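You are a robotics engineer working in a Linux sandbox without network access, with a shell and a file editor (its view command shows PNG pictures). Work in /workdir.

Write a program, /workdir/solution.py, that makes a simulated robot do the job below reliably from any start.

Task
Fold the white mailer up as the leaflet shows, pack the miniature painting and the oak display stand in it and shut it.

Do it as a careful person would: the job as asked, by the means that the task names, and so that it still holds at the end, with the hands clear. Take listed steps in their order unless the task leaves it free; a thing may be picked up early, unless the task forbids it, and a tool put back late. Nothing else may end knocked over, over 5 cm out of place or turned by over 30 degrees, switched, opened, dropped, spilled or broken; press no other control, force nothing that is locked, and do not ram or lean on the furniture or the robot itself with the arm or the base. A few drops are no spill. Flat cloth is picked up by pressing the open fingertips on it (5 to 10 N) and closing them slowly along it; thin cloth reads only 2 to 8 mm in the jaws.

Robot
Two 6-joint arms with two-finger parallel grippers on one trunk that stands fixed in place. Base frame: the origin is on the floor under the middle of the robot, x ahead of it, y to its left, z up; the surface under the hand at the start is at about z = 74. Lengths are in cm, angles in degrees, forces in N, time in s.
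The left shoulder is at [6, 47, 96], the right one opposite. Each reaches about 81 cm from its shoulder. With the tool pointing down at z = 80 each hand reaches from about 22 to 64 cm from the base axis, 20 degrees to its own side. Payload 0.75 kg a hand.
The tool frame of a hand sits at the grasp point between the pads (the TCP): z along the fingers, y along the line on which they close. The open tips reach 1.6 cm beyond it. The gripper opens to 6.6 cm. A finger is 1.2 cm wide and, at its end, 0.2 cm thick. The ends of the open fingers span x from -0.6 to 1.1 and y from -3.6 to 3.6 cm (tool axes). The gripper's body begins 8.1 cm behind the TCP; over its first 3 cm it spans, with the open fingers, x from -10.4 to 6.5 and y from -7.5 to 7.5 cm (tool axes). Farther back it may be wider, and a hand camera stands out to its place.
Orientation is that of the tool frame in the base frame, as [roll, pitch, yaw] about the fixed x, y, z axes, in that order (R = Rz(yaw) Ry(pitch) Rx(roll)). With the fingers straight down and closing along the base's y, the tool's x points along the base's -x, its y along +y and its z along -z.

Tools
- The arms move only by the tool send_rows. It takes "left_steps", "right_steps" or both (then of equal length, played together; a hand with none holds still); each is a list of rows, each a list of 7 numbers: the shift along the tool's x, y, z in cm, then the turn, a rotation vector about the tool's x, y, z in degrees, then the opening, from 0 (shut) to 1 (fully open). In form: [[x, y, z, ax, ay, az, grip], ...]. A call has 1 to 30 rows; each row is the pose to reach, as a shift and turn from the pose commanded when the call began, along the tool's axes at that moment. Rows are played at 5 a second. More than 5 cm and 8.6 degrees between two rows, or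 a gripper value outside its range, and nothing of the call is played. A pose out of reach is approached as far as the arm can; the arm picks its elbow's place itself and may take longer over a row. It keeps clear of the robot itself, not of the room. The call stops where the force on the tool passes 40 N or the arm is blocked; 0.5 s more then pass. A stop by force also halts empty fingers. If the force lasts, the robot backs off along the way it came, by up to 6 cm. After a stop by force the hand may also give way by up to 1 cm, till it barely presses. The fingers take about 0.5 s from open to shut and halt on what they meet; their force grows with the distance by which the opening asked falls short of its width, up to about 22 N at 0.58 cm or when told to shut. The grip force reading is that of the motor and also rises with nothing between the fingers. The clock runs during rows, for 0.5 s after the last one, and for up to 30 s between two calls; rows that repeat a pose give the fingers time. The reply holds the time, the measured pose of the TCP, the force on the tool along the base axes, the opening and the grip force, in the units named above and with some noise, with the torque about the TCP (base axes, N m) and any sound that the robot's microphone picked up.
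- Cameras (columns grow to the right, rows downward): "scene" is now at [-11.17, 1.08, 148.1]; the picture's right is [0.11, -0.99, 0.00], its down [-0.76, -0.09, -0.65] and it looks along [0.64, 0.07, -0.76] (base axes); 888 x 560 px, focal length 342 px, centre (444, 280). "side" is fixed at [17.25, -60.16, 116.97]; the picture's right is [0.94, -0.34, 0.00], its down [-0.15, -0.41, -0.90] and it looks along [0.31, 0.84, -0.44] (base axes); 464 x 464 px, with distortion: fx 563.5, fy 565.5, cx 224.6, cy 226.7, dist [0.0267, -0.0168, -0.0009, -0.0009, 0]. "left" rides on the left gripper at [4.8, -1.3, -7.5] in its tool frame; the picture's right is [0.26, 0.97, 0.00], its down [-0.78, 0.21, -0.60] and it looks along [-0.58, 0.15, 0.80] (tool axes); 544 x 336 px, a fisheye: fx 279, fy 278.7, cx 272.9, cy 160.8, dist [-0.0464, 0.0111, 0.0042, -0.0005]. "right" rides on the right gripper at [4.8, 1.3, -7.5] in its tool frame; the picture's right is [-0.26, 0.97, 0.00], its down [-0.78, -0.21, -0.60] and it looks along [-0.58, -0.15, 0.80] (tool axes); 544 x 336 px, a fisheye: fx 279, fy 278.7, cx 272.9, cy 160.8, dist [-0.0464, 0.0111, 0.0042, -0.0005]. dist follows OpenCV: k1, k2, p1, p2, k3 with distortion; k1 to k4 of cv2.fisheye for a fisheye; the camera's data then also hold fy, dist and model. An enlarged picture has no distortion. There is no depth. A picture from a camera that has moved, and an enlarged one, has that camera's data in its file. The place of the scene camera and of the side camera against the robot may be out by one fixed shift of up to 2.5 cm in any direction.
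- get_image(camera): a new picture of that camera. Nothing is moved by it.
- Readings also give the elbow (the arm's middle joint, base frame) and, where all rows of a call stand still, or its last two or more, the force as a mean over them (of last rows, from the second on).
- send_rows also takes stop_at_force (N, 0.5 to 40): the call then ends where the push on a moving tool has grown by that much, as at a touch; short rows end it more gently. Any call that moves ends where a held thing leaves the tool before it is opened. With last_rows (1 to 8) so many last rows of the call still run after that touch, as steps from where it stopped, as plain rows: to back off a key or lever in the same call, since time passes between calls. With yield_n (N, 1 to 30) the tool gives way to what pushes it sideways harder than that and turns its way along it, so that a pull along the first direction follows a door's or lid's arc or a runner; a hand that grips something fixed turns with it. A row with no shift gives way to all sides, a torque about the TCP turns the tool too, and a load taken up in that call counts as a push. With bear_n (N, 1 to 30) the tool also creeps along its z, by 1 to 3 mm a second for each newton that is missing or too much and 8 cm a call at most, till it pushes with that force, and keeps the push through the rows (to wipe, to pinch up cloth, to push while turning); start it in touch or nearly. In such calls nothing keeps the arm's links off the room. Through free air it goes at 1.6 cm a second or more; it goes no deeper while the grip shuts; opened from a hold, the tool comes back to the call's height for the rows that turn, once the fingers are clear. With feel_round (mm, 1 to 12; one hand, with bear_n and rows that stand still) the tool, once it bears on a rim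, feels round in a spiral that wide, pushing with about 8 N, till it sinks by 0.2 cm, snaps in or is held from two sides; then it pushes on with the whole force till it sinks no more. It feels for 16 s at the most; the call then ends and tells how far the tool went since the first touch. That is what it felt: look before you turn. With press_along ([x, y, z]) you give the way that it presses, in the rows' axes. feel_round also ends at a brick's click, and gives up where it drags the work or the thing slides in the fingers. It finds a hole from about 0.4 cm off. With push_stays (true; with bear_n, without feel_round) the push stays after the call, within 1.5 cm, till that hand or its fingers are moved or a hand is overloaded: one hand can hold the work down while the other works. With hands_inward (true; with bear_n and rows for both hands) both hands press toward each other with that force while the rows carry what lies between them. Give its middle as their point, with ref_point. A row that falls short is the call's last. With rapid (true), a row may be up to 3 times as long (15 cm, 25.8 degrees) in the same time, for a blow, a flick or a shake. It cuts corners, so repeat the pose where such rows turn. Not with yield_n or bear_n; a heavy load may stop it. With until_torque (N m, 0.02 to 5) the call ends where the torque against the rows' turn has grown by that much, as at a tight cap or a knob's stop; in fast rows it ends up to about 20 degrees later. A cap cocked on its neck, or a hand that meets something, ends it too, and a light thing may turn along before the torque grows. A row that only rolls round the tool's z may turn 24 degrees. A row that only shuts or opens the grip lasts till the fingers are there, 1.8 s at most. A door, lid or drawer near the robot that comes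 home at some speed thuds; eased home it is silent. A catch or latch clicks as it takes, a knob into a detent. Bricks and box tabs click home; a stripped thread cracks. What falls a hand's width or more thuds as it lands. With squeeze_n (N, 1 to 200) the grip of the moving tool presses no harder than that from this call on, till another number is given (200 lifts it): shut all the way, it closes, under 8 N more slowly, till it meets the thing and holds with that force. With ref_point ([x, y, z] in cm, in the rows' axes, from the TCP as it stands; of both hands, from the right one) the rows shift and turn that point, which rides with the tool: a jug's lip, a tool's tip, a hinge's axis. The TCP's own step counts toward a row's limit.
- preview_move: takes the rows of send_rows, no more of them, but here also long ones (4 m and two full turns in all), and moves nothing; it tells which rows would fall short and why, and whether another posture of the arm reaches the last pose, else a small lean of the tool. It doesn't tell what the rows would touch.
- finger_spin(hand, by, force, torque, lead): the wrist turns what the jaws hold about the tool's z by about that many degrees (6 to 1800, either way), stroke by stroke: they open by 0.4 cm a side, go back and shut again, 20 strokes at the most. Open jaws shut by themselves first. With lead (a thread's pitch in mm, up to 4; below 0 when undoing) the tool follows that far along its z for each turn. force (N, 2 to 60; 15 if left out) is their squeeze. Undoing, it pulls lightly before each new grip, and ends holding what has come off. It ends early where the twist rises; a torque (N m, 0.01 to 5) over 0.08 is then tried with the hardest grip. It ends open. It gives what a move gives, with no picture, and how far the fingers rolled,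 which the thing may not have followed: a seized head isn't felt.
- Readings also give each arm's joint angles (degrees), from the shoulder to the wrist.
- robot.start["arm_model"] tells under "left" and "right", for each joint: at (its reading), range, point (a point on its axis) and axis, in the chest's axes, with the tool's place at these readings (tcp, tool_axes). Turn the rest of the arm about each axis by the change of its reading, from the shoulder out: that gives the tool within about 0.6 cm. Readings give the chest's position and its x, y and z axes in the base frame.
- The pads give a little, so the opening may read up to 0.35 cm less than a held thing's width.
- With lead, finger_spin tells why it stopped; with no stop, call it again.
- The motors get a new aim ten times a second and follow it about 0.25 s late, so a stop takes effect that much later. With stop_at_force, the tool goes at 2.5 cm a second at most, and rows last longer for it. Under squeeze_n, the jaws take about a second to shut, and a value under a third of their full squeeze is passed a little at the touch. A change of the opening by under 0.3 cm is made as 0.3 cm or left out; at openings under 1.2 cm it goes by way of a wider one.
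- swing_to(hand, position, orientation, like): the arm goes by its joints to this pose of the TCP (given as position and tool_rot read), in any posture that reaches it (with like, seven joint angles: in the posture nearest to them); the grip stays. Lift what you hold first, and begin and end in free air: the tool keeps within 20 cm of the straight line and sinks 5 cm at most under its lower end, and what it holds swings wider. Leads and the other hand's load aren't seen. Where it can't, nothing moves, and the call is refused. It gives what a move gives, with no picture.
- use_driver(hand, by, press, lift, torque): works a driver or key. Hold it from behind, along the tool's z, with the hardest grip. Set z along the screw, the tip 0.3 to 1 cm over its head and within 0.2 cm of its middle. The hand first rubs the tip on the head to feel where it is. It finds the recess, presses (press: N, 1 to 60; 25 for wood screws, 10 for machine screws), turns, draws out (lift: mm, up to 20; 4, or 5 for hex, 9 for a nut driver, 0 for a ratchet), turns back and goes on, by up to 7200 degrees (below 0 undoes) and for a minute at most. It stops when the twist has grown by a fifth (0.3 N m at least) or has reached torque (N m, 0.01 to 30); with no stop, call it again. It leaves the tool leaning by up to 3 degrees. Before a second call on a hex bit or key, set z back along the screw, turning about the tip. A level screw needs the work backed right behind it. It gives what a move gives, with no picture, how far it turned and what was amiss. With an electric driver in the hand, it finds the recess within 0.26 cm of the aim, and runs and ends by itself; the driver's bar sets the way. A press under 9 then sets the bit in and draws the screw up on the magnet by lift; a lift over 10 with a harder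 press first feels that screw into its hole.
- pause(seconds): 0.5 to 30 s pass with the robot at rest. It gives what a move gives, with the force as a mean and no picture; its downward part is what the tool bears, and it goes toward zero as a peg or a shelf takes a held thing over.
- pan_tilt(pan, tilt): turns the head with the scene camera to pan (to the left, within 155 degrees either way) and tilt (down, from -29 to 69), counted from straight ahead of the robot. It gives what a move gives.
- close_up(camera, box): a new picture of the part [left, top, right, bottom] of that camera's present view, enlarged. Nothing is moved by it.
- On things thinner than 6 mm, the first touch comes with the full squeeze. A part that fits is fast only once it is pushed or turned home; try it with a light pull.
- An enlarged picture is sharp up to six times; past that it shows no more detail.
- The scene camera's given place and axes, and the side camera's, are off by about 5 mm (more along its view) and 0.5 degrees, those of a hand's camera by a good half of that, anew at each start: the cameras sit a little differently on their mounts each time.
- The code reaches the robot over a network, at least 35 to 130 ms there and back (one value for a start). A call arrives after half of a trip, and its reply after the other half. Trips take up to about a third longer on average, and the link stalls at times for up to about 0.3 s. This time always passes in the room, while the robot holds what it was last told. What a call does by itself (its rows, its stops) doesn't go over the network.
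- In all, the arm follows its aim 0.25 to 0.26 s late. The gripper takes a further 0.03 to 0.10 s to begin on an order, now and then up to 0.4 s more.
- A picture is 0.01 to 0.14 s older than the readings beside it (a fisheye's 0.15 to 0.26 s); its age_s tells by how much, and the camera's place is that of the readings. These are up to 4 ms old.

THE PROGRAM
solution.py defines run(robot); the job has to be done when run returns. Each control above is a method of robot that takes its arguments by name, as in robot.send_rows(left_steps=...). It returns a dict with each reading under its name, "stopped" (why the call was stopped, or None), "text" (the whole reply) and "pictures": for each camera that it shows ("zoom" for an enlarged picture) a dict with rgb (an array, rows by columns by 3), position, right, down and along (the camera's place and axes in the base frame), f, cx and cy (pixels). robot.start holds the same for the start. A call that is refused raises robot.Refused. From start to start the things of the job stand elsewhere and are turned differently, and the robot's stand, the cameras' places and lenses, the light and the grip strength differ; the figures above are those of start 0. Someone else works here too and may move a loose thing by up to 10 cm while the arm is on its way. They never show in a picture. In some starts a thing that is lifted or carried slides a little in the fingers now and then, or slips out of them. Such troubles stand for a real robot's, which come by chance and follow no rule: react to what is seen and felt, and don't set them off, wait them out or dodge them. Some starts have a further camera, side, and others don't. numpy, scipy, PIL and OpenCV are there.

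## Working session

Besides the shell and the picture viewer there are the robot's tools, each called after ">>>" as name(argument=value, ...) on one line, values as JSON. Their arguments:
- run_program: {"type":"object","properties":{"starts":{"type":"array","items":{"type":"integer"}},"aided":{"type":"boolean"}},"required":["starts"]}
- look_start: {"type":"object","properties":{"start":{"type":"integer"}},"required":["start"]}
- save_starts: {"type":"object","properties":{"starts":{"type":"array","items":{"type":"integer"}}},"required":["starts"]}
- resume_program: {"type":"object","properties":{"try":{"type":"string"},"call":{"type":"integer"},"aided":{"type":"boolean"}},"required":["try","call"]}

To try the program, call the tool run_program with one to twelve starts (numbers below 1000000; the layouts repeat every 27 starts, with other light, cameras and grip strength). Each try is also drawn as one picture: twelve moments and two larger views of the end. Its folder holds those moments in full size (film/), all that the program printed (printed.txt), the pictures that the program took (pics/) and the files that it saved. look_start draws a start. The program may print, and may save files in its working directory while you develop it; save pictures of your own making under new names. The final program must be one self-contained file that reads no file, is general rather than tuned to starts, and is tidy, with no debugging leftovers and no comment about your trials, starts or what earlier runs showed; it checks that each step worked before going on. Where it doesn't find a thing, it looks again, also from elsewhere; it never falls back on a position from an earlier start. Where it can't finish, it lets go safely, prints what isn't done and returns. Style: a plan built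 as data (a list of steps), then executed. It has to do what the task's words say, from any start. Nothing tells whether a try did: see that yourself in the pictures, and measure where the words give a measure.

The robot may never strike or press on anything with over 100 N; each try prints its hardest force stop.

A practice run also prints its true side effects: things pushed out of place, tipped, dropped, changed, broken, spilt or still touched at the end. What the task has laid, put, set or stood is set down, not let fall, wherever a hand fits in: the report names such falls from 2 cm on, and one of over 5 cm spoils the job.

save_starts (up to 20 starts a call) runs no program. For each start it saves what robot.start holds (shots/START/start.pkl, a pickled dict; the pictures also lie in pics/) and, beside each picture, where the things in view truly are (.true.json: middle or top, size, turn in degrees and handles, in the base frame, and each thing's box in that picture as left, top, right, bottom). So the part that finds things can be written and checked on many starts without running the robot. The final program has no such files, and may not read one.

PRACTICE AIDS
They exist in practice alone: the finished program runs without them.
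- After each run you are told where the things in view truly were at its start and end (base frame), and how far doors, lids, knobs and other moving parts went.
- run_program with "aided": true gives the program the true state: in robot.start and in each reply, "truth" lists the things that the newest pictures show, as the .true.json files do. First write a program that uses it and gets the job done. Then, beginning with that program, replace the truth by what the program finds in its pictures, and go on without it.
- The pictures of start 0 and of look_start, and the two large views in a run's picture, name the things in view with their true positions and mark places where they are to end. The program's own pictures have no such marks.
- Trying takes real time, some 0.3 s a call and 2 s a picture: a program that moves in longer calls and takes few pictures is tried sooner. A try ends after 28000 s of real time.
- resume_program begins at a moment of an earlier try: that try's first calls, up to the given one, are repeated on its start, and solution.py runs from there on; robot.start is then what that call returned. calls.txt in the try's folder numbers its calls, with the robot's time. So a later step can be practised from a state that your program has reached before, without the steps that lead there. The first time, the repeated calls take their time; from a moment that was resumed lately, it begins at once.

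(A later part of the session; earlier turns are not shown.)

```bash
cd /workdir; sed -n 1,260p dev/job.py
```

```text
# ---------------------------------------------------------------- the job
CAMERA = [f'cam {k}' for k in ('x', 'y', 'z', 'rx', 'ry', 'rz')]
PLACE = ('x', 'y', 'yaw')
SIDE = {'left': -1, 'right': 1}
OTHER = {'left': 'right', 'right': 'left'}
X, Y = np.eye(3)[:2]
HINGE, WALL = 5.65, 5.9
SPRING = 0.015                                                        # N cm per degree, for each cm of a crease
LENGTH = {name: np.ptp(OUTLINES[name]@np.abs(out[::-1])) for name, (_, _, out, _) in PANELS.items()}


def lean(to_x, to_y, x):
    """Tool axes for a hand whose wrist leans by these angles toward the mailer's X and Y."""
    return frame([-np.tan(np.radians(to_x)), -np.tan(np.radians(to_y)), -1], x)


def pose(s, outward, backward, spin):
    """Tool axes for a hand that leans toward side s and toward the lid; spin turns the tool's x from that side toward the lid."""
    z = lean(s*outward, backward, X)[:, 2]
    return turn(np.degrees(np.arccos(-z[2]))*unit(np.cross(-UP, z)+1e-9))@frame(-UP, [s*cosd(spin), sind(spin), 0])


class Eyes(Rig):
    """Learns the mailer's place and the errors of arms and cameras from every picture, by a Kalman filter."""
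    PARTS = {'left': slice(3, 15), 'right': slice(15, 27), 'scene': slice(27, 33)}
    PIVOT = np.array([35, 5, TABLE])

    def __init__(self, robot):
        super().__init__(robot)
        self.state = {}
        self.scene = robot.get_image(camera='scene')['pictures']['scene']
        self.mounts = {camera: np.zeros(6) for camera in self.PARTS}
        self.doubt = np.diag(np.array([2, 2, 2]+[0.8, 0.8, 0.8, 2.5, 0.8, 3, 0.08, 0.08, 0.1, 0.35, 0.35, 0.35]*2+[1.3, 1.3, 2, 0.6, 0.6, 0.6])**2)

    @property
    def axes(self):
        return rot('z', self.state['yaw'])

    @property
    def origin(self):
        return np.array([self.state['x'], self.state['y'], TABLE])

    def disturbed(self, moved, turned):
        self.doubt[:3, :3] += np.diag([moved, moved, turned])**2

    def find_mounts(self):
        for hand, arm in self.arms.items():
            p, R = arm.read()
            found = fit_fingers(View(self.robot.get_image(camera=hand)['pictures'][hand]), p, R, arm.gap)
            self.mounts[hand][:3] = R.T@[found['state'][k] for k in CAMERA[:3]]

    def close_up(self, at, half):
        u, v = View(self.scene).pixels(at); wide = half*self.scene['f']/np.linalg.norm(at-self.scene['position'])
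        return self.robot.close_up(camera='scene', box=[int(u-wide), int(v-0.63*wide), int(u+wide), int(v+0.63*wide)])['pictures']['zoom']

    def view(self, camera, picture):
        """The picture as from the camera's true place, and how that place depends on the filter's values."""
        slope = np.zeros((6, len(self.doubt))); mount = self.mounts[camera]
        if camera == 'scene':
            view = View(picture, self.PIVOT, mount[:3], turn(mount[3:])); slope[:, self.PARTS[camera]] = np.eye(6)
        else:
            arm = self.arms[camera]; p0, R0 = arm.read(); p, R, points, axes = chain(camera, arm.joints()+arm.offset)
            view = View(picture, p0+R0@TIP, p-p0+(R-R0)@TIP+R@mount[:3], R@turn(mount[3:])@R0.T)
            slope[:, self.PARTS[camera]] = np.block([[np.radians(np.cross(axes, view.pivot-points)).T, R, 0*R], [axes.T, 0*R, R]])
        slope[0, 0] = slope[1, 1] = slope[5, 2] = -1; slope[:3, 2] = np.radians(np.cross(view.pivot-self.origin, UP))
        return view, slope

    def look(self, camera, **creases):
        """Finds the mailer in a new picture; creases names the angles to be measured, and how far each may be off."""
        picture = self.close_up(self.origin+self.axes@[0, 5, 3], 33) if camera == 'scene' else self.robot.get_image(camera=camera)['pictures'][camera]
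        view, slope = self.view(camera, picture)
        moved, _, turned = np.sqrt(np.diag(self.doubt)[:3]); before = np.array([self.state[k] for k in PLACE])
        if moved > 0.6:
            self.state = fit(view, self.state, dict(x=moved, y=moved, yaw=turned), (3, 2, 1.5, 1))['state']; view, slope = self.view(camera, picture)
        expected = slope@self.doubt@slope.T+np.diag([0.02]*3+[0.03]*3 if camera == 'scene' else [0.07]*3+[0.18]*3)**2
        spread = np.minimum(2*np.sqrt(np.diag(expected)), [1.5]*3+[4]*3)
        found = fit(view, self.state, {**dict(zip(CAMERA, spread)), **creases}, (2, 1.4)*bool(spread[3:5].max() > 2)+(1., 0.5, 0.25, 0.12))
        error = np.array([found['state'].pop(k) for k in CAMERA]); self.state = found['state']
        gain = self.doubt@slope.T@np.linalg.inv(expected+found['doubt'][:6, :6]); change = gain@(error+slope[:, :3]@([self.state[k] for k in PLACE]-before))
        self.doubt = self.doubt-gain@slope@self.doubt
        self.state.update(zip(PLACE, before+change[:3]))
        for name, part in self.PARTS.items():
            self.mounts[name] += change[part][-6:]
        for hand, arm in self.arms.items():
            arm.offset = arm.offset+change[self.PARTS[hand]][:6]
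        seen(self, camera, error, creases, found)
        if camera == 'scene' and found['on'].sum() < 0.15*found['vis'].sum():
            raise Failed('the mailer is not where it was')
        return found


class Job(Eyes):
    def aim(self, at, R, gap=OPEN, side=0, push=0., bite=0.):
        """An aim given in the mailer's frame; push is downward."""
        return Aim(self.origin+self.axes@np.array(at, float), self.axes@R, gap, side, -push*UP, bite)

    def act(self, ways, **options):
        stopped = self.move(ways, **options)
        if stopped:
            raise Failed(stopped)

    def rise(self, *hands, height=14.):
        ways = {}
        for hand in hands:
            aim = self.arms[hand].aim
            ways[hand] = [replace(aim, push=np.zeros(3)), replace(aim, at=np.array([*aim.at[:2], max(aim.at[2], TABLE+height)]), push=np.zeros(3))]
        self.move(ways, step=3.)

    def away(self, hand):
        return Aim(np.array([36, -29.*SIDE[hand]+2, TABLE+19]), frame([0, 0.3*SIDE[hand], -1], [-1, -SIDE[hand], 0]))

    def aside(self, *hands):
        self.travel({hand: self.away(hand) for hand in hands})

    def hold(self, hand, at, R, push=15.):
        """Presses the blank down with shut fingers."""
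        self.travel({hand: self.aim([*at, 9], R, 0)})
        self.move({hand: self.aim([*at, 1.2], R, 0)}, free=True)
        self.act({hand: [self.aim([*at, THICK], R, 0), self.aim([*at, THICK], R, 0, push=push)]}, step=0.5)

    def calibrate(self):
        self.look('scene')
        for hand in HANDS:
            s = SIDE[hand]
            for ahead, forward, outward, spin in ((0, 0, 15, 0), (4, -35, 15, 50), (0, 30, 30, -50), (6, -15, 45, 0)):
                R = frame([-np.tan(np.radians(forward)), s*np.tan(np.radians(outward)), -1], rot('z', spin)@[-0.5, -s, 0])
                self.travel({hand: Aim(self.origin+[ahead, -s*10, 10], R)}); self.look(hand)
            self.aside(hand)

    def drag(self, x, y, yaw, reach=12.5):
        def both(z, push=0.):
            return {hand: self.aim([SIDE[hand]*reach, 0, z], lean(SIDE[hand]*12, 0, SIDE[hand]*X), 0, push=push) for hand in HANDS}
        self.travel(both(3)); self.act(both(THICK), step=0.7); self.act(both(THICK, 7))
        self.state.update(x=x, y=y, yaw=yaw)
        self.act(both(THICK, 7), step=0.8, spin=3); self.act(both(THICK)); self.move(both(5)); self.disturbed(1.5, 6)

    def straddle(self, hand, name, crease, out, length, x, goal):
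        """Lifts a flap off the table: one finger stands just inside its crease, the other grips its edge, and the hand rolls."""
        arm = self.arms[hand]; out = np.array(out, float); R = frame(-UP, x); side = -int(np.sign(R[:, 1]@out)); wide = min(OPEN, length+0.8)
        axis = np.cross(out, UP); level = -np.degrees(0.37/wide)

        def at(roll, z=THICK, gap=wide, **more):
            return self.aim(np.array([*crease, z])-0.35*out, turn(roll*axis)@R, gap, side, **more)
        self.travel({hand: at(level, 7)}); self.move({hand: at(level, 3)}, free=True); self.disturbed(0.3, 1); self.look(hand, **{name: 5})
        self.move({hand: at(level, 1.2)}, step=0.7, free=True)
        self.act({hand: at(level)}, step=0.3); rep(self, 'down', hand)
        for _ in range(6):
            angle = self.state.get(name, 0.); grip = 0.2+length*cosd(angle); push = 12 if angle < 15 else 6
            self.act({hand: at(level, push=push)})
            self.move({hand: at(level, gap=grip, bite=1.5 if angle < 30 else 0.8, push=push)}, squeeze_n=10, hold=2); rep(self, 'close', hand)
            while angle >= 30 and grip > THICK and not self.gripping(hand):
                grip = max(THICK, min(grip, arm.gap)-0.6); angle = np.degrees(np.arccos((grip-THICK)/length))
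                self.move({hand: at(level, gap=grip, bite=0.8, push=push)}, hold=1); rep(self, 'more', hand)
            pinched = arm.gap < 1; angle = 90 if pinched else angle; roll = min(goal-angle, 52)+level*(not pinched)
            grips = (THICK, THICK) if pinched else (grip-0.1, grip-0.4)
            stopped = self.move({hand: [at(roll*f, gap=gap, bite=1.5, push=push) for f, gap in zip((0.5, 1), grips)]}, spin=3, squeeze_n=20 if pinched else 10); rep(self, 'roll', hand)
            held = not stopped and self.last[hand+'_gripper_force'] > 3; reached = angle+roll-level
            if held and pinched:
                self.last = self.robot.pause(seconds=30); rep(self, 'held', hand)
                self.move({hand: at(-5, gap=THICK, bite=1.5, push=push)}); self.move({hand: at(-5, gap=2.5, push=3)}, hold=1); rep(self, 'back', hand)
            else:
                self.act({hand: [replace(at(0, push=3), R=arm.aim.R), at(level, push=3)]}); rep(self, 'back', hand)
            if held:
                self.state[name] = (0.59 if pinched else 0.45)*reached
                if reached > goal-8:
                    break

    def gripping(self, hand):
        return self.last[hand+'_gripper_force'] > 6.5

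    def lift_side(self, hand):
        s = SIDE[hand]
        self.straddle(hand, f'{hand} inner', (s*15.92, 0), s*X, 5.48, Y, 53); self.rise(hand, height=8); self.aside(hand)

    def lift_wing(self, hand='left'):
        s = SIDE[hand]
        self.straddle(hand, f'{hand} wing', (s*8.18, 17.6), s*X, 4.92, Y, 40); self.rise(hand, height=8)

    def lift_front(self, hand='left', along=4.):
        self.straddle(hand, 'front', (along, -HINGE), -Y, WALL, -X, 138); self.rise(hand, height=10)

    def against(self, name, angle, spot, R, gap=0., side=0, off=0., force=0., face=-1, **creases):
        """The aim that puts a finger on a panel's outer face, the fingertip over spot, when the panel is folded to angle."""
        axes, origin = placed({**self.state, name: angle, **creases})[name]
        aim = Aim(origin+axes@[*spot, 0], self.axes@R, gap, side, -face*force*axes[:, 2])
        points = (aim.outline()-origin)@axes
        depth = np.max(-face*points[over(name, points), 2], initial=0)
        return replace(aim, at=aim.at+face*axes[:, 2]*(depth+THICK/2+off))

    def arc(self, name, keys, start, end, **more):
        """Aims that take a panel from one angle to another. keys has, for some angles, the spot to push on and the tool's axes."""
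        angles = [k[0] for k in keys]; aims = []; rest = self.state.get(name, 0.); _, crease, out, _ = PANELS[name]
        for angle in np.linspace(start, end, int(abs(end-start)/6)+2):
            at = np.interp(angle, angles, range(len(keys))); i = min(int(at), len(keys)-2); (_, a, A), (_, b, B) = keys[i:i+2]
            spot = np.array(a)+(at-i)*(np.array(b)-a); R = A@turn((at-i)*rotvec(A.T@B))
            force = SPRING*LENGTH[name]*np.clip(min(angle-rest, angle/2), 0, None)/((spot-crease)@out)
            aims.append(replace(self.against(name, angle, spot, R, force=force, **more), note={name: angle}))
        return aims

    def firm(self, hand, tolerance=0.1):
        """Pushes on till the hand is where it was aimed."""
        arm = self.arms[hand]; goal = arm.aim; way = unit(goal.push)
        for _ in range(3):
            short = (goal.at-arm.now().tip(goal.side))@way
            if short > tolerance:
                self.act({hand: replace(arm.aim, at=arm.aim.at+short*way)})
        return (goal.at-arm.now().tip(goal.side))@way

    def fold(self, hand, name, keys, angle, wait, approach, **more):
        """Over-folds a panel with a fingertip, and lets it spring back."""
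        rest = self.state.get(name, 0.); path = self.arc(name, keys, rest-3, angle, **more)
        self.travel({hand: [replace(path[0], at=path[0].at+self.axes@v) for v in approach[:1]]})
        self.move({hand: [replace(path[0], at=path[0].at+self.axes@v) for v in approach[1:]]}, free=True); rep(self, 'near', hand)
        self.act({hand: path}, step=1.); rep(self, 'over', hand)
        self.firm(hand); rep(self, 'firm', hand, OTHER[hand])
        if wait:
            self.last = self.robot.pause(seconds=wait)
        self.state[name] = rest = max(rest, 0.73*(angle-25))
        path = self.arc(name, keys, angle, rest-12, **more)
        self.act({hand: path}, step=1.5); rep(self, 'back', hand)
        return path[-1]

    def track(self, hand, aims):
        """Goes from aim to aim, and takes the miss at each into account for the next."""
        arm = self.arms[hand]; miss = np.zeros(3)
        for aim in aims:
            self.act({hand: replace(aim, at=aim.at+miss)}, step=0.6)
            miss += np.clip(0.7*(aim.at-arm.now().tip(aim.side)), -0.3, 0.3); rep(self, 'track', hand)

    def raise_back(self, angle=98, wait=20):
        self.hold('right', (2, -1.6), pose(1, 4, -15, 90))
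        def fork(twist, back, up=0.7):
            return frame([1, -back, -up], rot('x', twist)@-Y)
        keys = [(18, (-7.3, 14), fork(5, 0)), (40, (-7.3, 13), fork(30, 0.1, 0.6)), (65, (-7.3, 12.5), fork(55, 0.15, 0.5)), (100, (-7.3, 12.4), fork(80, 0.05, 0.45))]
        R = fork(0, 0); side = -int(np.sign(R[2, 1])); hand = 'left'
        under = [self.aim([x, 14.6, z], R, OPEN, side) for x, z in ((-15, 5), (-15, 1.5), (-14, 0.7), (-12.3, 0.45), (-10.5, 0.35), (-8.9, 0.3), (-8.7, 1.5), (-7.3, 2.2))]
        self.travel({hand: under[0]}); self.look(hand); self.move({hand: under[1]}, free=True); self.track(hand, under[2:])
        self.act({hand: self.arc('back', keys, 20, 60, gap=OPEN, side=side)}, step=1.); rep(self, 'half', hand)
        self.act({hand: self.arc('back', keys, 60, angle, gap=OPEN, side=side)}, step=1.); self.firm(hand); rep(self, 'over', hand, 'right')
        self.last = self.robot.pause(seconds=wait); self.state['back'] = 0.55*angle
        path = self.arc('back', keys, angle, 45, gap=OPEN, side=side)
        self.act({hand: path+[replace(path[-1], at=path[-1].at+self.axes@[-9, 0.5, 4])]}); rep(self, 'out', hand)
        self.rise(*HANDS); self.aside(*HANDS); self.disturbed(0.7, 3); self.look('scene', back=12, lid=8, **{'left back ear': 6, 'left wing': 8})

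    def lid_grip(self, back, lid, gap, out=0., **more):
        """The left hand on the lid's faces, from the side."""
        axes, origin = placed({**self.state, 'back': back, 'lid': lid})['lid']; R = axes@frame([cosd(33), -sind(33), 0], Y)
        return Aim(origin+axes@[-6.8, 15.3, 0]-out*R[:, 2], R, gap, note=dict(back=back, lid=lid), **more)

    def fold_back(self, angle=143, wait=30):
        start, lid = self.state['back'], self.state.get('lid', 0.)
        def swing(a, b):
            return [self.lid_grip(t, np.interp(t, [85, 112], [0, -7]), THICK, bite=1.5, push=np.interp(t, [85, 105, 130], [0, 1, 1])*np.array([0, 0, -3.])) for t in np.linspace(a, b, int(abs(b-a)/6)+2)]
        self.hold('right', (1, -1.2), pose(1, 3, -21, 90))
        self.travel({'left': self.lid_grip(start, lid, 5.5, 9)}); self.move({'left': self.lid_grip(start, lid, 5.5)}, free=True); rep(self, 'in', 'left')
        self.act({'left': self.lid_grip(start, lid, THICK, bite=1.5)}, squeeze_n=22, hold=3); rep(self, 'pinch', 'left')
        self.act({'left': swing(start, 112)}); rep(self, 'half', 'left', 'right')
        hold = self.arms['right'].aim; free = replace(hold, push=np.zeros(3))
```

```bash
cd /workdir; sed -n 260,495p dev/job.py
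```

```text
        hold = self.arms['right'].aim; free = replace(hold, push=np.zeros(3))
        self.act({'right': [free, replace(free, at=free.at+self.axes@[0.5, -2.5, 7.5]), replace(free, at=free.at+self.axes@[22, -5, 11])]}, step=3.); rep(self, 'left', 'left')
        self.act({'left': swing(112, angle)}); rep(self, 'over', 'left')
        self.last = self.robot.pause(seconds=wait); rep(self, 'held', 'left')
        self.act({'left': swing(angle, 83)}); rep(self, 'back', 'left'); self.state.update(back=82, lid=-3)
        self.move({'left': [self.lid_grip(83, 0, 5.5), self.lid_grip(83, 0, 5.5), self.lid_grip(83, 0, 5.5, 9)]})
        self.aside(*HANDS); self.disturbed(1, 3)
        self.look('scene', back=8, lid=8, front=4, **{'left back ear': 8, 'right back ear': 8, 'left wing': 8})

    def steady(self, hand):
        s = SIDE[hand]
        self.hold(hand, (s*3.6, -2.2), pose(s, 17, -3, 180), 12)

    def fold_ears(self, hand, angle=140, wait=30):
        s = SIDE[hand]; self.steady(OTHER[hand])
        for end, e, tools in (('back', 1, [(50, -13, -88), (43, -22, -90), (47, -28, -100)]), ('front', -1, [(42, -5, 0), (45, -7, 0), (45, -8, 0)])):
            keys = [(a, (s*13., e*8.3), pose(s, *tool)) for a, tool in zip((0, 70, 140), tools)]
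            last = self.fold(hand, f'{hand} {end} ear', keys, angle, wait, [(s*6, e*1.5, 8), (s*4, e*1.5, 3), (0, e*1.2, 0)])
            self.move({hand: [replace(last, at=last.at+self.axes@v) for v in ([s*2, 0, 1], [s*6, 0, 7])]})
        self.rise(*HANDS); self.aside(*HANDS); self.disturbed(0.7, 3)
        self.look('scene', front=4, back=4, lid=4, **{f'{hand} front ear': 10, f'{hand} back ear': 10})

    def brace(self, hand):
        """Holds both walls upright: the fingers pull the back ear down, and the hand's camera block bears on the front wall."""
        s = SIDE[hand]

        def at(y, z, tilt, gap, **more):
            return self.aim([s*8.99, y, z], pose(s, 0, -tilt, -90), gap, **more)
        self.steady(OTHER[hand]); self.travel({hand: [at(1.3, 8, 45, 3.), at(1.3, 1.8, 45, 3.)]}); rep(self, 'near', hand)
        for _ in range(1+(self.state['back'] < 80)):
            self.act({hand: [replace(self.arms[hand].aim, push=np.zeros(3), gap=3., bite=0.), at(3.9, 1.8, 45, 3.)]}, step=0.6); rep(self, 'in', hand)
            self.act({hand: at(3.9, 1.8, 45, THICK, bite=1.5)}, squeeze_n=22, hold=3); rep(self, 'pinch', hand)
            self.act({hand: at(3.65, 1.35, 41, THICK, bite=1.5, push=6)}, step=0.3); rep(self, 'pulled', hand)
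        self.state.update(front=91, back=92)
        self.rise(OTHER[hand]); rep(self, 'alone', hand)

    def clamp(self, hand):
        """Holds the box by its front wall, which this sets upright."""
        s = SIDE[hand]; R = pose(s, 16, 0, 180)
        self.travel({hand: self.aim([s*3.5, -6.5, 10], R, 4.5)}); self.move({hand: self.aim([s*3.5, -6.5, 1.8], R, 4.5)}, free=True)
        self.act({hand: [self.aim([s*3.5, -HINGE, 1.8], R, 2.), self.aim([s*3.5, -HINGE, 1.8], R, THICK, bite=1.5)]}, squeeze_n=22, hold=3); self.state['front'] = 90
        self.act({hand: self.aim([s*3.5, -HINGE, 1.8], R, THICK, bite=1.5, push=10)}); rep(self, 'clamp', hand)

    def unclamp(self, hand):
        aim = replace(self.arms[hand].aim, push=np.zeros(3))
        self.move({hand: [aim, replace(aim, gap=3., bite=0.)]}, hold=2)

    def side_path(self, hand, shapes, y=-1.8):
        """Aims for a fingertip on the inner wall. A shape holds the three creases' angles, the hand's lean, the tip's distance from
        the inner crease, its push inward and down, and the room that the other finger leaves behind the outer wall."""
        s = SIDE[hand]; aims = []
        for i in np.arange(0, len(shapes)-0.9, 1/3):
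            outer, top, inner, tilt, reach, inward, down, spare = (np.interp(i, range(len(shapes)), v) for v in np.array(shapes, float).T)
            R = pose(s, tilt, np.interp(tilt, [8, 30], [-24, -10]), -90); side = int(np.sign(-s*R[0, 1])); shape = {f'{hand} outer': outer, f'{hand} top': top}
            aim = self.against(f'{hand} inner', inner, (s*(15.92+reach), y), R, side=side, **shape)
            axes, origin = placed({**self.state, **shape})[f'{hand} outer']
            span = np.max(side*(aim.at-origin-np.array([[s*15.22, 0, -THICK/2], [s*13, 0, -THICK/2]])@axes.T)@aim.R[:, 1])
            aims.append(replace(aim, at=np.array([*aim.at[:2], max(aim.at[2], TABLE+0.9)]), gap=0. if np.isnan(spare) else float(np.clip(span+spare, 3*(outer < 89), OPEN)),
                                push=self.axes@[-s*inward, 0, -down], note={**shape, f'{hand} inner': inner}))
        return aims

    def raise_side(self, hand):
        s = SIDE[hand]; shut = np.nan
        path = self.side_path(hand, [(0, 0, 18, 38, 5., 0, 0, shut), (8, 6, 36, 38, 4.4, 1, 0, shut), (29, 9, 42, 38, 4., 1, 0, shut), (57, 10, 44, 38, 4., 1, 0, shut), (88, 10, 42, 38, 4.2, 1.5, 0, shut)])
        self.travel({hand: replace(path[0], at=path[0].at+self.axes@[s*2, 0, 6])}); self.move({hand: replace(path[0], at=path[0].at+self.axes@[s*1.5, 0, 0])}, free=True)
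        for a in range(0, 12, 3):
            self.act({hand: path[a:a+4]}, step=1.); rep(self, f'up {a}', hand)
        self.act({hand: [replace(a, at=a.at+self.axes@[s*k/6, 0, k/5]) for k, a in enumerate(path[:4:-1])]+[replace(path[5], at=path[5].at+self.axes@[s*4, 0, 1])]}); rep(self, 'off', hand)
        self.state.update({f'{hand} outer': 45, f'{hand} top': 1, f'{hand} inner': 24})

    def wall_grip(self, hand, gap, z=1.5, **more):
        s = SIDE[hand]
        return self.aim([s*8.97, -1.2, z], pose(s, 0, -23, -90), gap, **more)

    def fold_side(self, hand):
        s = SIDE[hand]
        path = self.side_path(hand, [(38, 1, 24, 52, 1.5, 0, 0, 1), (65, 4, 28, 42, 1.5, 1, 0, 1), (90, 5, 30, 32, 1.5, 2, 1, 1), (91, 15, 52, 26, 1.5, 7, 4, 1), (91, 45, 55, 20, 1.8, 6, 6, 0.8),
                                     (91, 72, 58, 14, 2.4, 3, 6, 0.5), (90, 88, 58, 8, 3.5, 0, 4, 0.3), (90, 92, 62, 2, 5., 0, 2, 0.2)], y=-1.2)
        self.travel({hand: replace(path[0], at=path[0].at+self.axes@[s*2, 0, 0])})
        for a, b in zip((0, 13, 16, 19), (13, 16, 19, 22)):
            self.act({hand: path[a:b]}, step=1., squeeze_n=12); rep(self, f'side {b}', hand)
        self.state.update({f'{hand} {k}': 90 for k in ('outer', 'top', 'inner')})
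        for z in (1.5, 1.7, 1.9):
            self.act({hand: replace(self.wall_grip(hand, 0.9, z, bite=1.), side=0)}, hold=3, squeeze_n=22); rep(self, 'squeeze', hand)
            if self.arms[hand].gap < 1.05:
                break
        self.act({hand: self.wall_grip(hand, 0.9, z-0.4, bite=1., push=8)}, hold=1); rep(self, 'down', hand)

    def pull_back_wall(self, hand):
        """Sets the back wall upright by its ear."""
        s = SIDE[hand]; R = pose(s, 3, -28, -90)
        self.travel({hand: self.aim([s*9.3, 1, 10], R, 4.)}); self.move({hand: [self.aim([s*9.3, 2.4, 7], R, 4.), self.aim([s*9.3, 2.4, 3.6], R, 4.)]}, free=True); rep(self, 'in', hand)
        self.act({hand: self.aim([s*9.1, 2.4, 3.6], R, THICK, bite=1.5)}, squeeze_n=22, hold=3); rep(self, 'pinch', hand)
        self.act({hand: self.aim([s*9.1, 1.6, 2.5], rot('x', 10)@R, THICK, bite=1.5, push=8)}, step=0.3); self.state['back'] = 90; rep(self, 'pulled', hand)

    def leave_side(self, hand):
        s = SIDE[hand]; grip = self.wall_grip(hand, 2.5)
        self.move({hand: [replace(self.arms[hand].aim, push=np.zeros(3)), grip]}, hold=1); rep(self, 'open', hand)
        wide = replace(grip, gap=OPEN, at=grip.at+self.axes@[s*0.5, -1.3, 3])
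        self.act({hand: [wide, replace(wide, at=wide.at-7*wide.R[:, 2]+self.axes@[s*1.5, 0, 0])]}); rep(self, 'out', hand)

    def press_top(self, hand, y=1.):
        """One finger stands behind the outer wall; the other lies on the wall's top and presses it down."""
        s = SIDE[hand]; R = pose(s, 60, -10, -90); side = int(np.sign(s*R[0, 1]))

        def behind(x, z, gap, **more):
            return self.aim([s*x, y, z], R, gap, side, **more)
        self.travel({hand: [behind(17, 9, OPEN), behind(14, 2.8, OPEN)]})
        self.act({hand: [behind(11.3, 2.7, OPEN), behind(9.6, 2.3, OPEN)]}, step=1.); rep(self, 'behind', hand)
        self.act({hand: behind(9.6, 2.3, 4.4)}, squeeze_n=22); rep(self, 'on', hand)
        for push in (8, 14, 20):
            self.act({hand: behind(9.6, 2., 4.1, bite=0.5, push=push)}, hold=1); rep(self, f'press {push}', hand)

    def push_inner(self, hand, y=-2.1):
        """Pushes the lower edge of the far side's inner wall home."""
        s = -SIDE[hand]; far = OTHER[hand]; R = pose(-s, 31, -5, 113); shape = {f'{far} outer': 90, f'{far} top': 85}
        path = [replace(self.against(f'{far} inner', angle, (s*20.3, y), R, force=force, **shape), note={**shape, f'{far} inner': angle}) for angle, force in ((30, 0), (45, 0), (60, 0), (72, 4), (84, 8), (95, 8))]
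        self.travel({hand: replace(path[0], at=path[0].at+self.axes@[-s*2, 0, 2])})
        for part in (path[:3], path[3:4], path[4:5], path[5:]):
            self.act({hand: part}, step=0.7); rep(self, 'push', hand, far)

    def box_grip(self, hand, gap, z=3.6, **more):
        s = SIDE[hand]
        return self.aim([s*8.97, -2.4, z], pose(s, 0, -20, 90), gap, **more)

    def hold_box(self, hand):
        """Holds the folded box by a side wall."""
        self.travel({hand: self.box_grip(hand, 3.5, 10)}); self.move({hand: self.box_grip(hand, 3.5)}, free=True)
        self.act({hand: self.box_grip(hand, 1., bite=1.5)}, squeeze_n=22, hold=3); self.act({hand: self.box_grip(hand, 1., bite=1.5, push=8)}); rep(self, 'holds', hand)

    def free_box(self, hand):
        self.move({hand: [self.box_grip(hand, 1., bite=1.5), self.box_grip(hand, 3.5)]}, hold=2); self.move({hand: self.box_grip(hand, 3.5, 10)}); self.aside(hand)

    def tuck_grip(self, hand, angle, gap, out=0., **more):
        s = SIDE[hand]; axes, origin = placed({**self.state, 'tuck': angle})['tuck']; R = axes@frame([-s*cosd(10), -sind(10), 0], Y)
        return Aim(origin+axes@[s*5.6, 25.6, 0]-out*R[:, 2], R, gap, note=dict(tuck=angle), **more)

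    def fold_tuck(self, hand, angle=110):
        def swing(a, b):
            return [self.tuck_grip(hand, t, THICK, bite=1.5) for t in np.linspace(a, b, 12)]
        self.travel({hand: self.tuck_grip(hand, 0, 4., 6)}); self.move({hand: self.tuck_grip(hand, 0, 4.)}, free=True); rep(self, 'in', hand)
        self.act({hand: self.tuck_grip(hand, 0, THICK, bite=1.5)}, squeeze_n=22, hold=3); rep(self, 'pinch', hand)
        self.act({hand: swing(0, angle/2)}); rep(self, 'half', hand)
        self.act({hand: swing(angle/2, angle)}); rep(self, 'over', hand); self.state['tuck'] = rest = 0.45*angle
        self.act({hand: swing(angle, rest)}); rep(self, 'back', hand)
        self.move({hand: [self.tuck_grip(hand, rest, 3.), self.tuck_grip(hand, rest, 3.), self.tuck_grip(hand, rest, 3., 7)]}); rep(self, 'out', hand)

    def wing_grip(self, hand, angle, gap, out=0., **more):
        s = SIDE[hand]; name = f'{hand} wing'; axes, origin = placed({**self.state, name: angle})[name]; R = axes@frame([-s*cosd(24), -sind(24), 0], -Y)
        return Aim(origin+axes@[s*10.9, 17.9, 0]-out*R[:, 2], R, gap, note={name: angle}, **more)

    def bend_wing(self, hand, angle=120, wait=10):
        name = f'{hand} wing'; start = self.state.get(name, 0.); rest = 0.73*(angle-25)
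        def roll(a, b):
            return [self.wing_grip(hand, t, THICK, bite=1.5) for t in np.linspace(a, b, 12)]
        near = self.wing_grip(hand, start, 4., 6); away = self.away(hand); high = replace(near, at=away.at+(HAND+TIP[2])*(near.R-away.R)[:, 2])
        self.aside(hand); self.swing(hand, high, flipped=True); self.move({hand: near}, step=3., free=True); rep(self, 'swung', hand)
        self.move({hand: self.wing_grip(hand, start, 4.)}, free=True); rep(self, 'in', hand)
        self.act({hand: self.wing_grip(hand, start, THICK, bite=1.5)}, squeeze_n=22, hold=3); rep(self, 'pinch', hand)
        self.act({hand: roll(start, angle)}); rep(self, 'over', hand); self.last = self.robot.pause(seconds=wait)
        self.act({hand: roll(angle, rest)}); self.move({hand: self.wing_grip(hand, rest, 3.)}, hold=1); self.state[name] = rest
        self.move({hand: [self.wing_grip(hand, rest, 3., 6), high]}, step=3., spin=7.5); rep(self, 'out', hand)
        self.swing(hand, self.away(hand))

    def wing_squeeze(self, hand, angle, off=0.):
        """One fingertip on the wing's outer face, the other behind the lid."""
        s = SIDE[hand]; name = f'{hand} wing'; R = pose(s, 62, 0, 180); side = -int(np.sign(R[1, 1]))
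        aim = self.against(name, angle, (s*12.1, 17.6), R, side=side, off=off); axes, origin = placed(self.state)['lid']
        return replace(aim, gap=float(np.clip((aim.at-origin)@axes[:, 2]+THICK/2+np.interp(angle, [100, 135], [0.8, 0]), 0, OPEN)), note={name: angle})

    def fold_wings(self, angle=160, wait=12):
        start = min(self.state[f'{hand} wing'] for hand in HANDS)
        def both(a, b, off=0.):
            return {hand: [self.wing_squeeze(hand, t, off) for t in np.linspace(a, b, int(abs(b-a)/7)+2)] for hand in HANDS}
        self.travel(both(start, start, 5)); self.move(both(start, start, 1), free=True); rep(self, 'near', *HANDS)
        for a, b in ((start, 90), (90, 130), (130, angle)):
            self.act(both(a, b), step=1., squeeze_n=22); rep(self, f'to {b}', *HANDS)
        self.last = self.robot.pause(seconds=wait); rest = 0.73*(angle-25)
        ways = {}
        for hand, arm in self.arms.items():
            behind = replace(arm.aim, at=arm.aim.tip(-arm.aim.side), side=-arm.aim.side, gap=OPEN-0.6); wide = replace(behind, at=behind.at+self.axes@[0, 0.6, 0], gap=OPEN)
            ways[hand] = [behind, wide, wide, replace(wide, at=wide.at+self.axes@[SIDE[hand]*10, 0, 2])]
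        self.act(ways); rep(self, 'out', *HANDS)
        self.state.update({f'{hand} wing': rest for hand in HANDS})

    def cup(self, hand, lid, tuck, x=1.5, slant=58., reach=2.8, back=3.):
        """One finger on the lid and the other on the tuck flap, with the crease between them."""
        s = SIDE[hand]; shape = dict(lid=lid, tuck=tuck); panels = placed({**self.state, **shape}); spots = dict(lid=(s*x, 22.5-back), tuck=(s*x, 22.5+reach))
        ends = {name: panels[name][1]+panels[name][0]@[*spot, 0] for name, spot in spots.items()}
        for _ in range(3):
            across = unit((ends['tuck']-ends['lid'])@self.axes*[0, 1, 1]); inward = np.cross(X, across)
            R = frame(cosd(slant)*inward-s*sind(slant)*X, -s*X); side = int(np.sign(R[:, 1]@across))
            aims = {name: self.against(name, shape[name], spots[name], R, side=k*side, **{other: shape[other]}) for name, other, k in (('lid', 'tuck', -1), ('tuck', 'lid', 1))}
            ends = {name: aim.at for name, aim in aims.items()}
        return replace(aims['lid'], gap=np.linalg.norm(ends['tuck']-ends['lid']), note=shape)

    def press_side(self, hand, y=0.):
        s = SIDE[hand]; R = pose(s, 45, 0, -90)
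        self.travel({hand: self.aim([s*15, y, 10], R, 0)}); self.disturbed(0.3, 1); self.look(hand, lid=3, tuck=8, **{'left wing': 5, 'right wing': 5}); self.move({hand: [self.aim([s*11, y, 7.5], R, 0), self.aim([s*9.05, y, 7], R, 0)]}, free=True)
        self.act({hand: [self.aim([s*9.05, y, 6.3], R, 0), self.aim([s*9.05, y, 6.3], R, 0, push=12)]}, step=0.5); rep(self, 'on side', hand)

    def leave(self, hand):
        aim = replace(self.arms[hand].aim, push=np.zeros(3))
        self.move({hand: [aim, replace(aim, at=aim.at+UP*0.5), replace(aim, at=aim.at+self.axes@[SIDE[hand]*7, 0, 4])]}); self.aside(hand)

    def lid_path(self, hand, cupped):
        """The finger on the lid presses it home, while the other rolls away from the tuck flap and over the front wall."""
        s = SIDE[hand]; A, B = self.axes.T@cupped.R, pose(s, 50, -8, 180)
        return [replace(self.against('lid', lid, (s*1.5, 19.5), A@turn(f*rotvec(A.T@B)), gap, cupped.side, force=force), note=dict(lid=lid, tuck=np.interp(lid, [70, 90], [105, 90])))
                for lid, f, gap, force in ((72, 0.45, 4.1, 2), (74, 0.85, 5., 2), (77, 1, OPEN, 2), (85, 1, OPEN, 2), (91, 1, OPEN, 3), (91, 1, OPEN, 10))]

    def shut(self, hand, steep=120):
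        s = SIDE[hand]; path = [self.cup(hand, lid, np.interp(lid, [12, 30, 45, 58, 64, 70], [80, 100, steep-4, steep, steep-1, steep-5])) for lid in (12, 21, 30, 38, 45, 52, 58, 63, 67, 70)]
        self.travel({hand: replace(path[0], at=path[0].at+self.axes@[s*3, 5, 5])})
        for part in (path[:1], path[1:3], path[3:5], path[5:7], path[7:8], path[8:]):
            self.act({hand: part}, step=1.); rep(self, 'cup', hand)
        for part in self.lid_path(hand, path[-1]):
            self.act({hand: part}, step=0.7); rep(self, 'press', hand)
        self.last = self.robot.pause(seconds=15); self.state.update(lid=90, tuck=90)
        self.rise(hand); rep(self, 'off', hand)

    def pack(self, hand, centre, yaw, width, place):
        arm = self.arms[hand]; s = SIDE[hand]; R = pose(s, 0, -15, 90)
        ways = [rot('z', yaw+turned-90)@R for turned in (0, 180)]
        def room(R):
            q = arm.solve(Aim(centre+0.55*UP, R))
            return -99 if q is None else np.minimum(q-LOW, HIGH-q).min()
        take = max(ways, key=room)
        self.travel({hand: Aim(centre+8*UP, take)}); self.move({hand: Aim(centre+2.5*UP, take)}, free=True); self.act({hand: Aim(centre+0.55*UP, take)}, step=0.7)
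        self.act({hand: Aim(centre+0.55*UP, take, width, bite=1.)}, squeeze_n=14, hold=3); rep(self, 'taken', hand)
        self.rise(hand, height=10)
        def at(y, z, gap=width, bite=1.):
            return self.aim([place[0], y, z], R, gap, bite=bite)
        self.travel({hand: [replace(at(-4, 10), at=self.origin+self.axes@[s*19, -4, 10]), at(-3, 10)]}); self.move({hand: at(place[1], 7.5)}, step=1., free=True); rep(self, 'over', hand)
        self.act({hand: at(place[1], 0.85)}, step=0.7); rep(self, 'set', hand)
        self.act({hand: at(place[1], 0.85, width+0.6, 0.)}, hold=2); self.act({hand: at(place[1], 4, width+0.6, 0.)}, step=1.); self.move({hand: at(place[1]-2, 12, width+0.6, 0.)}); self.aside(hand)
```

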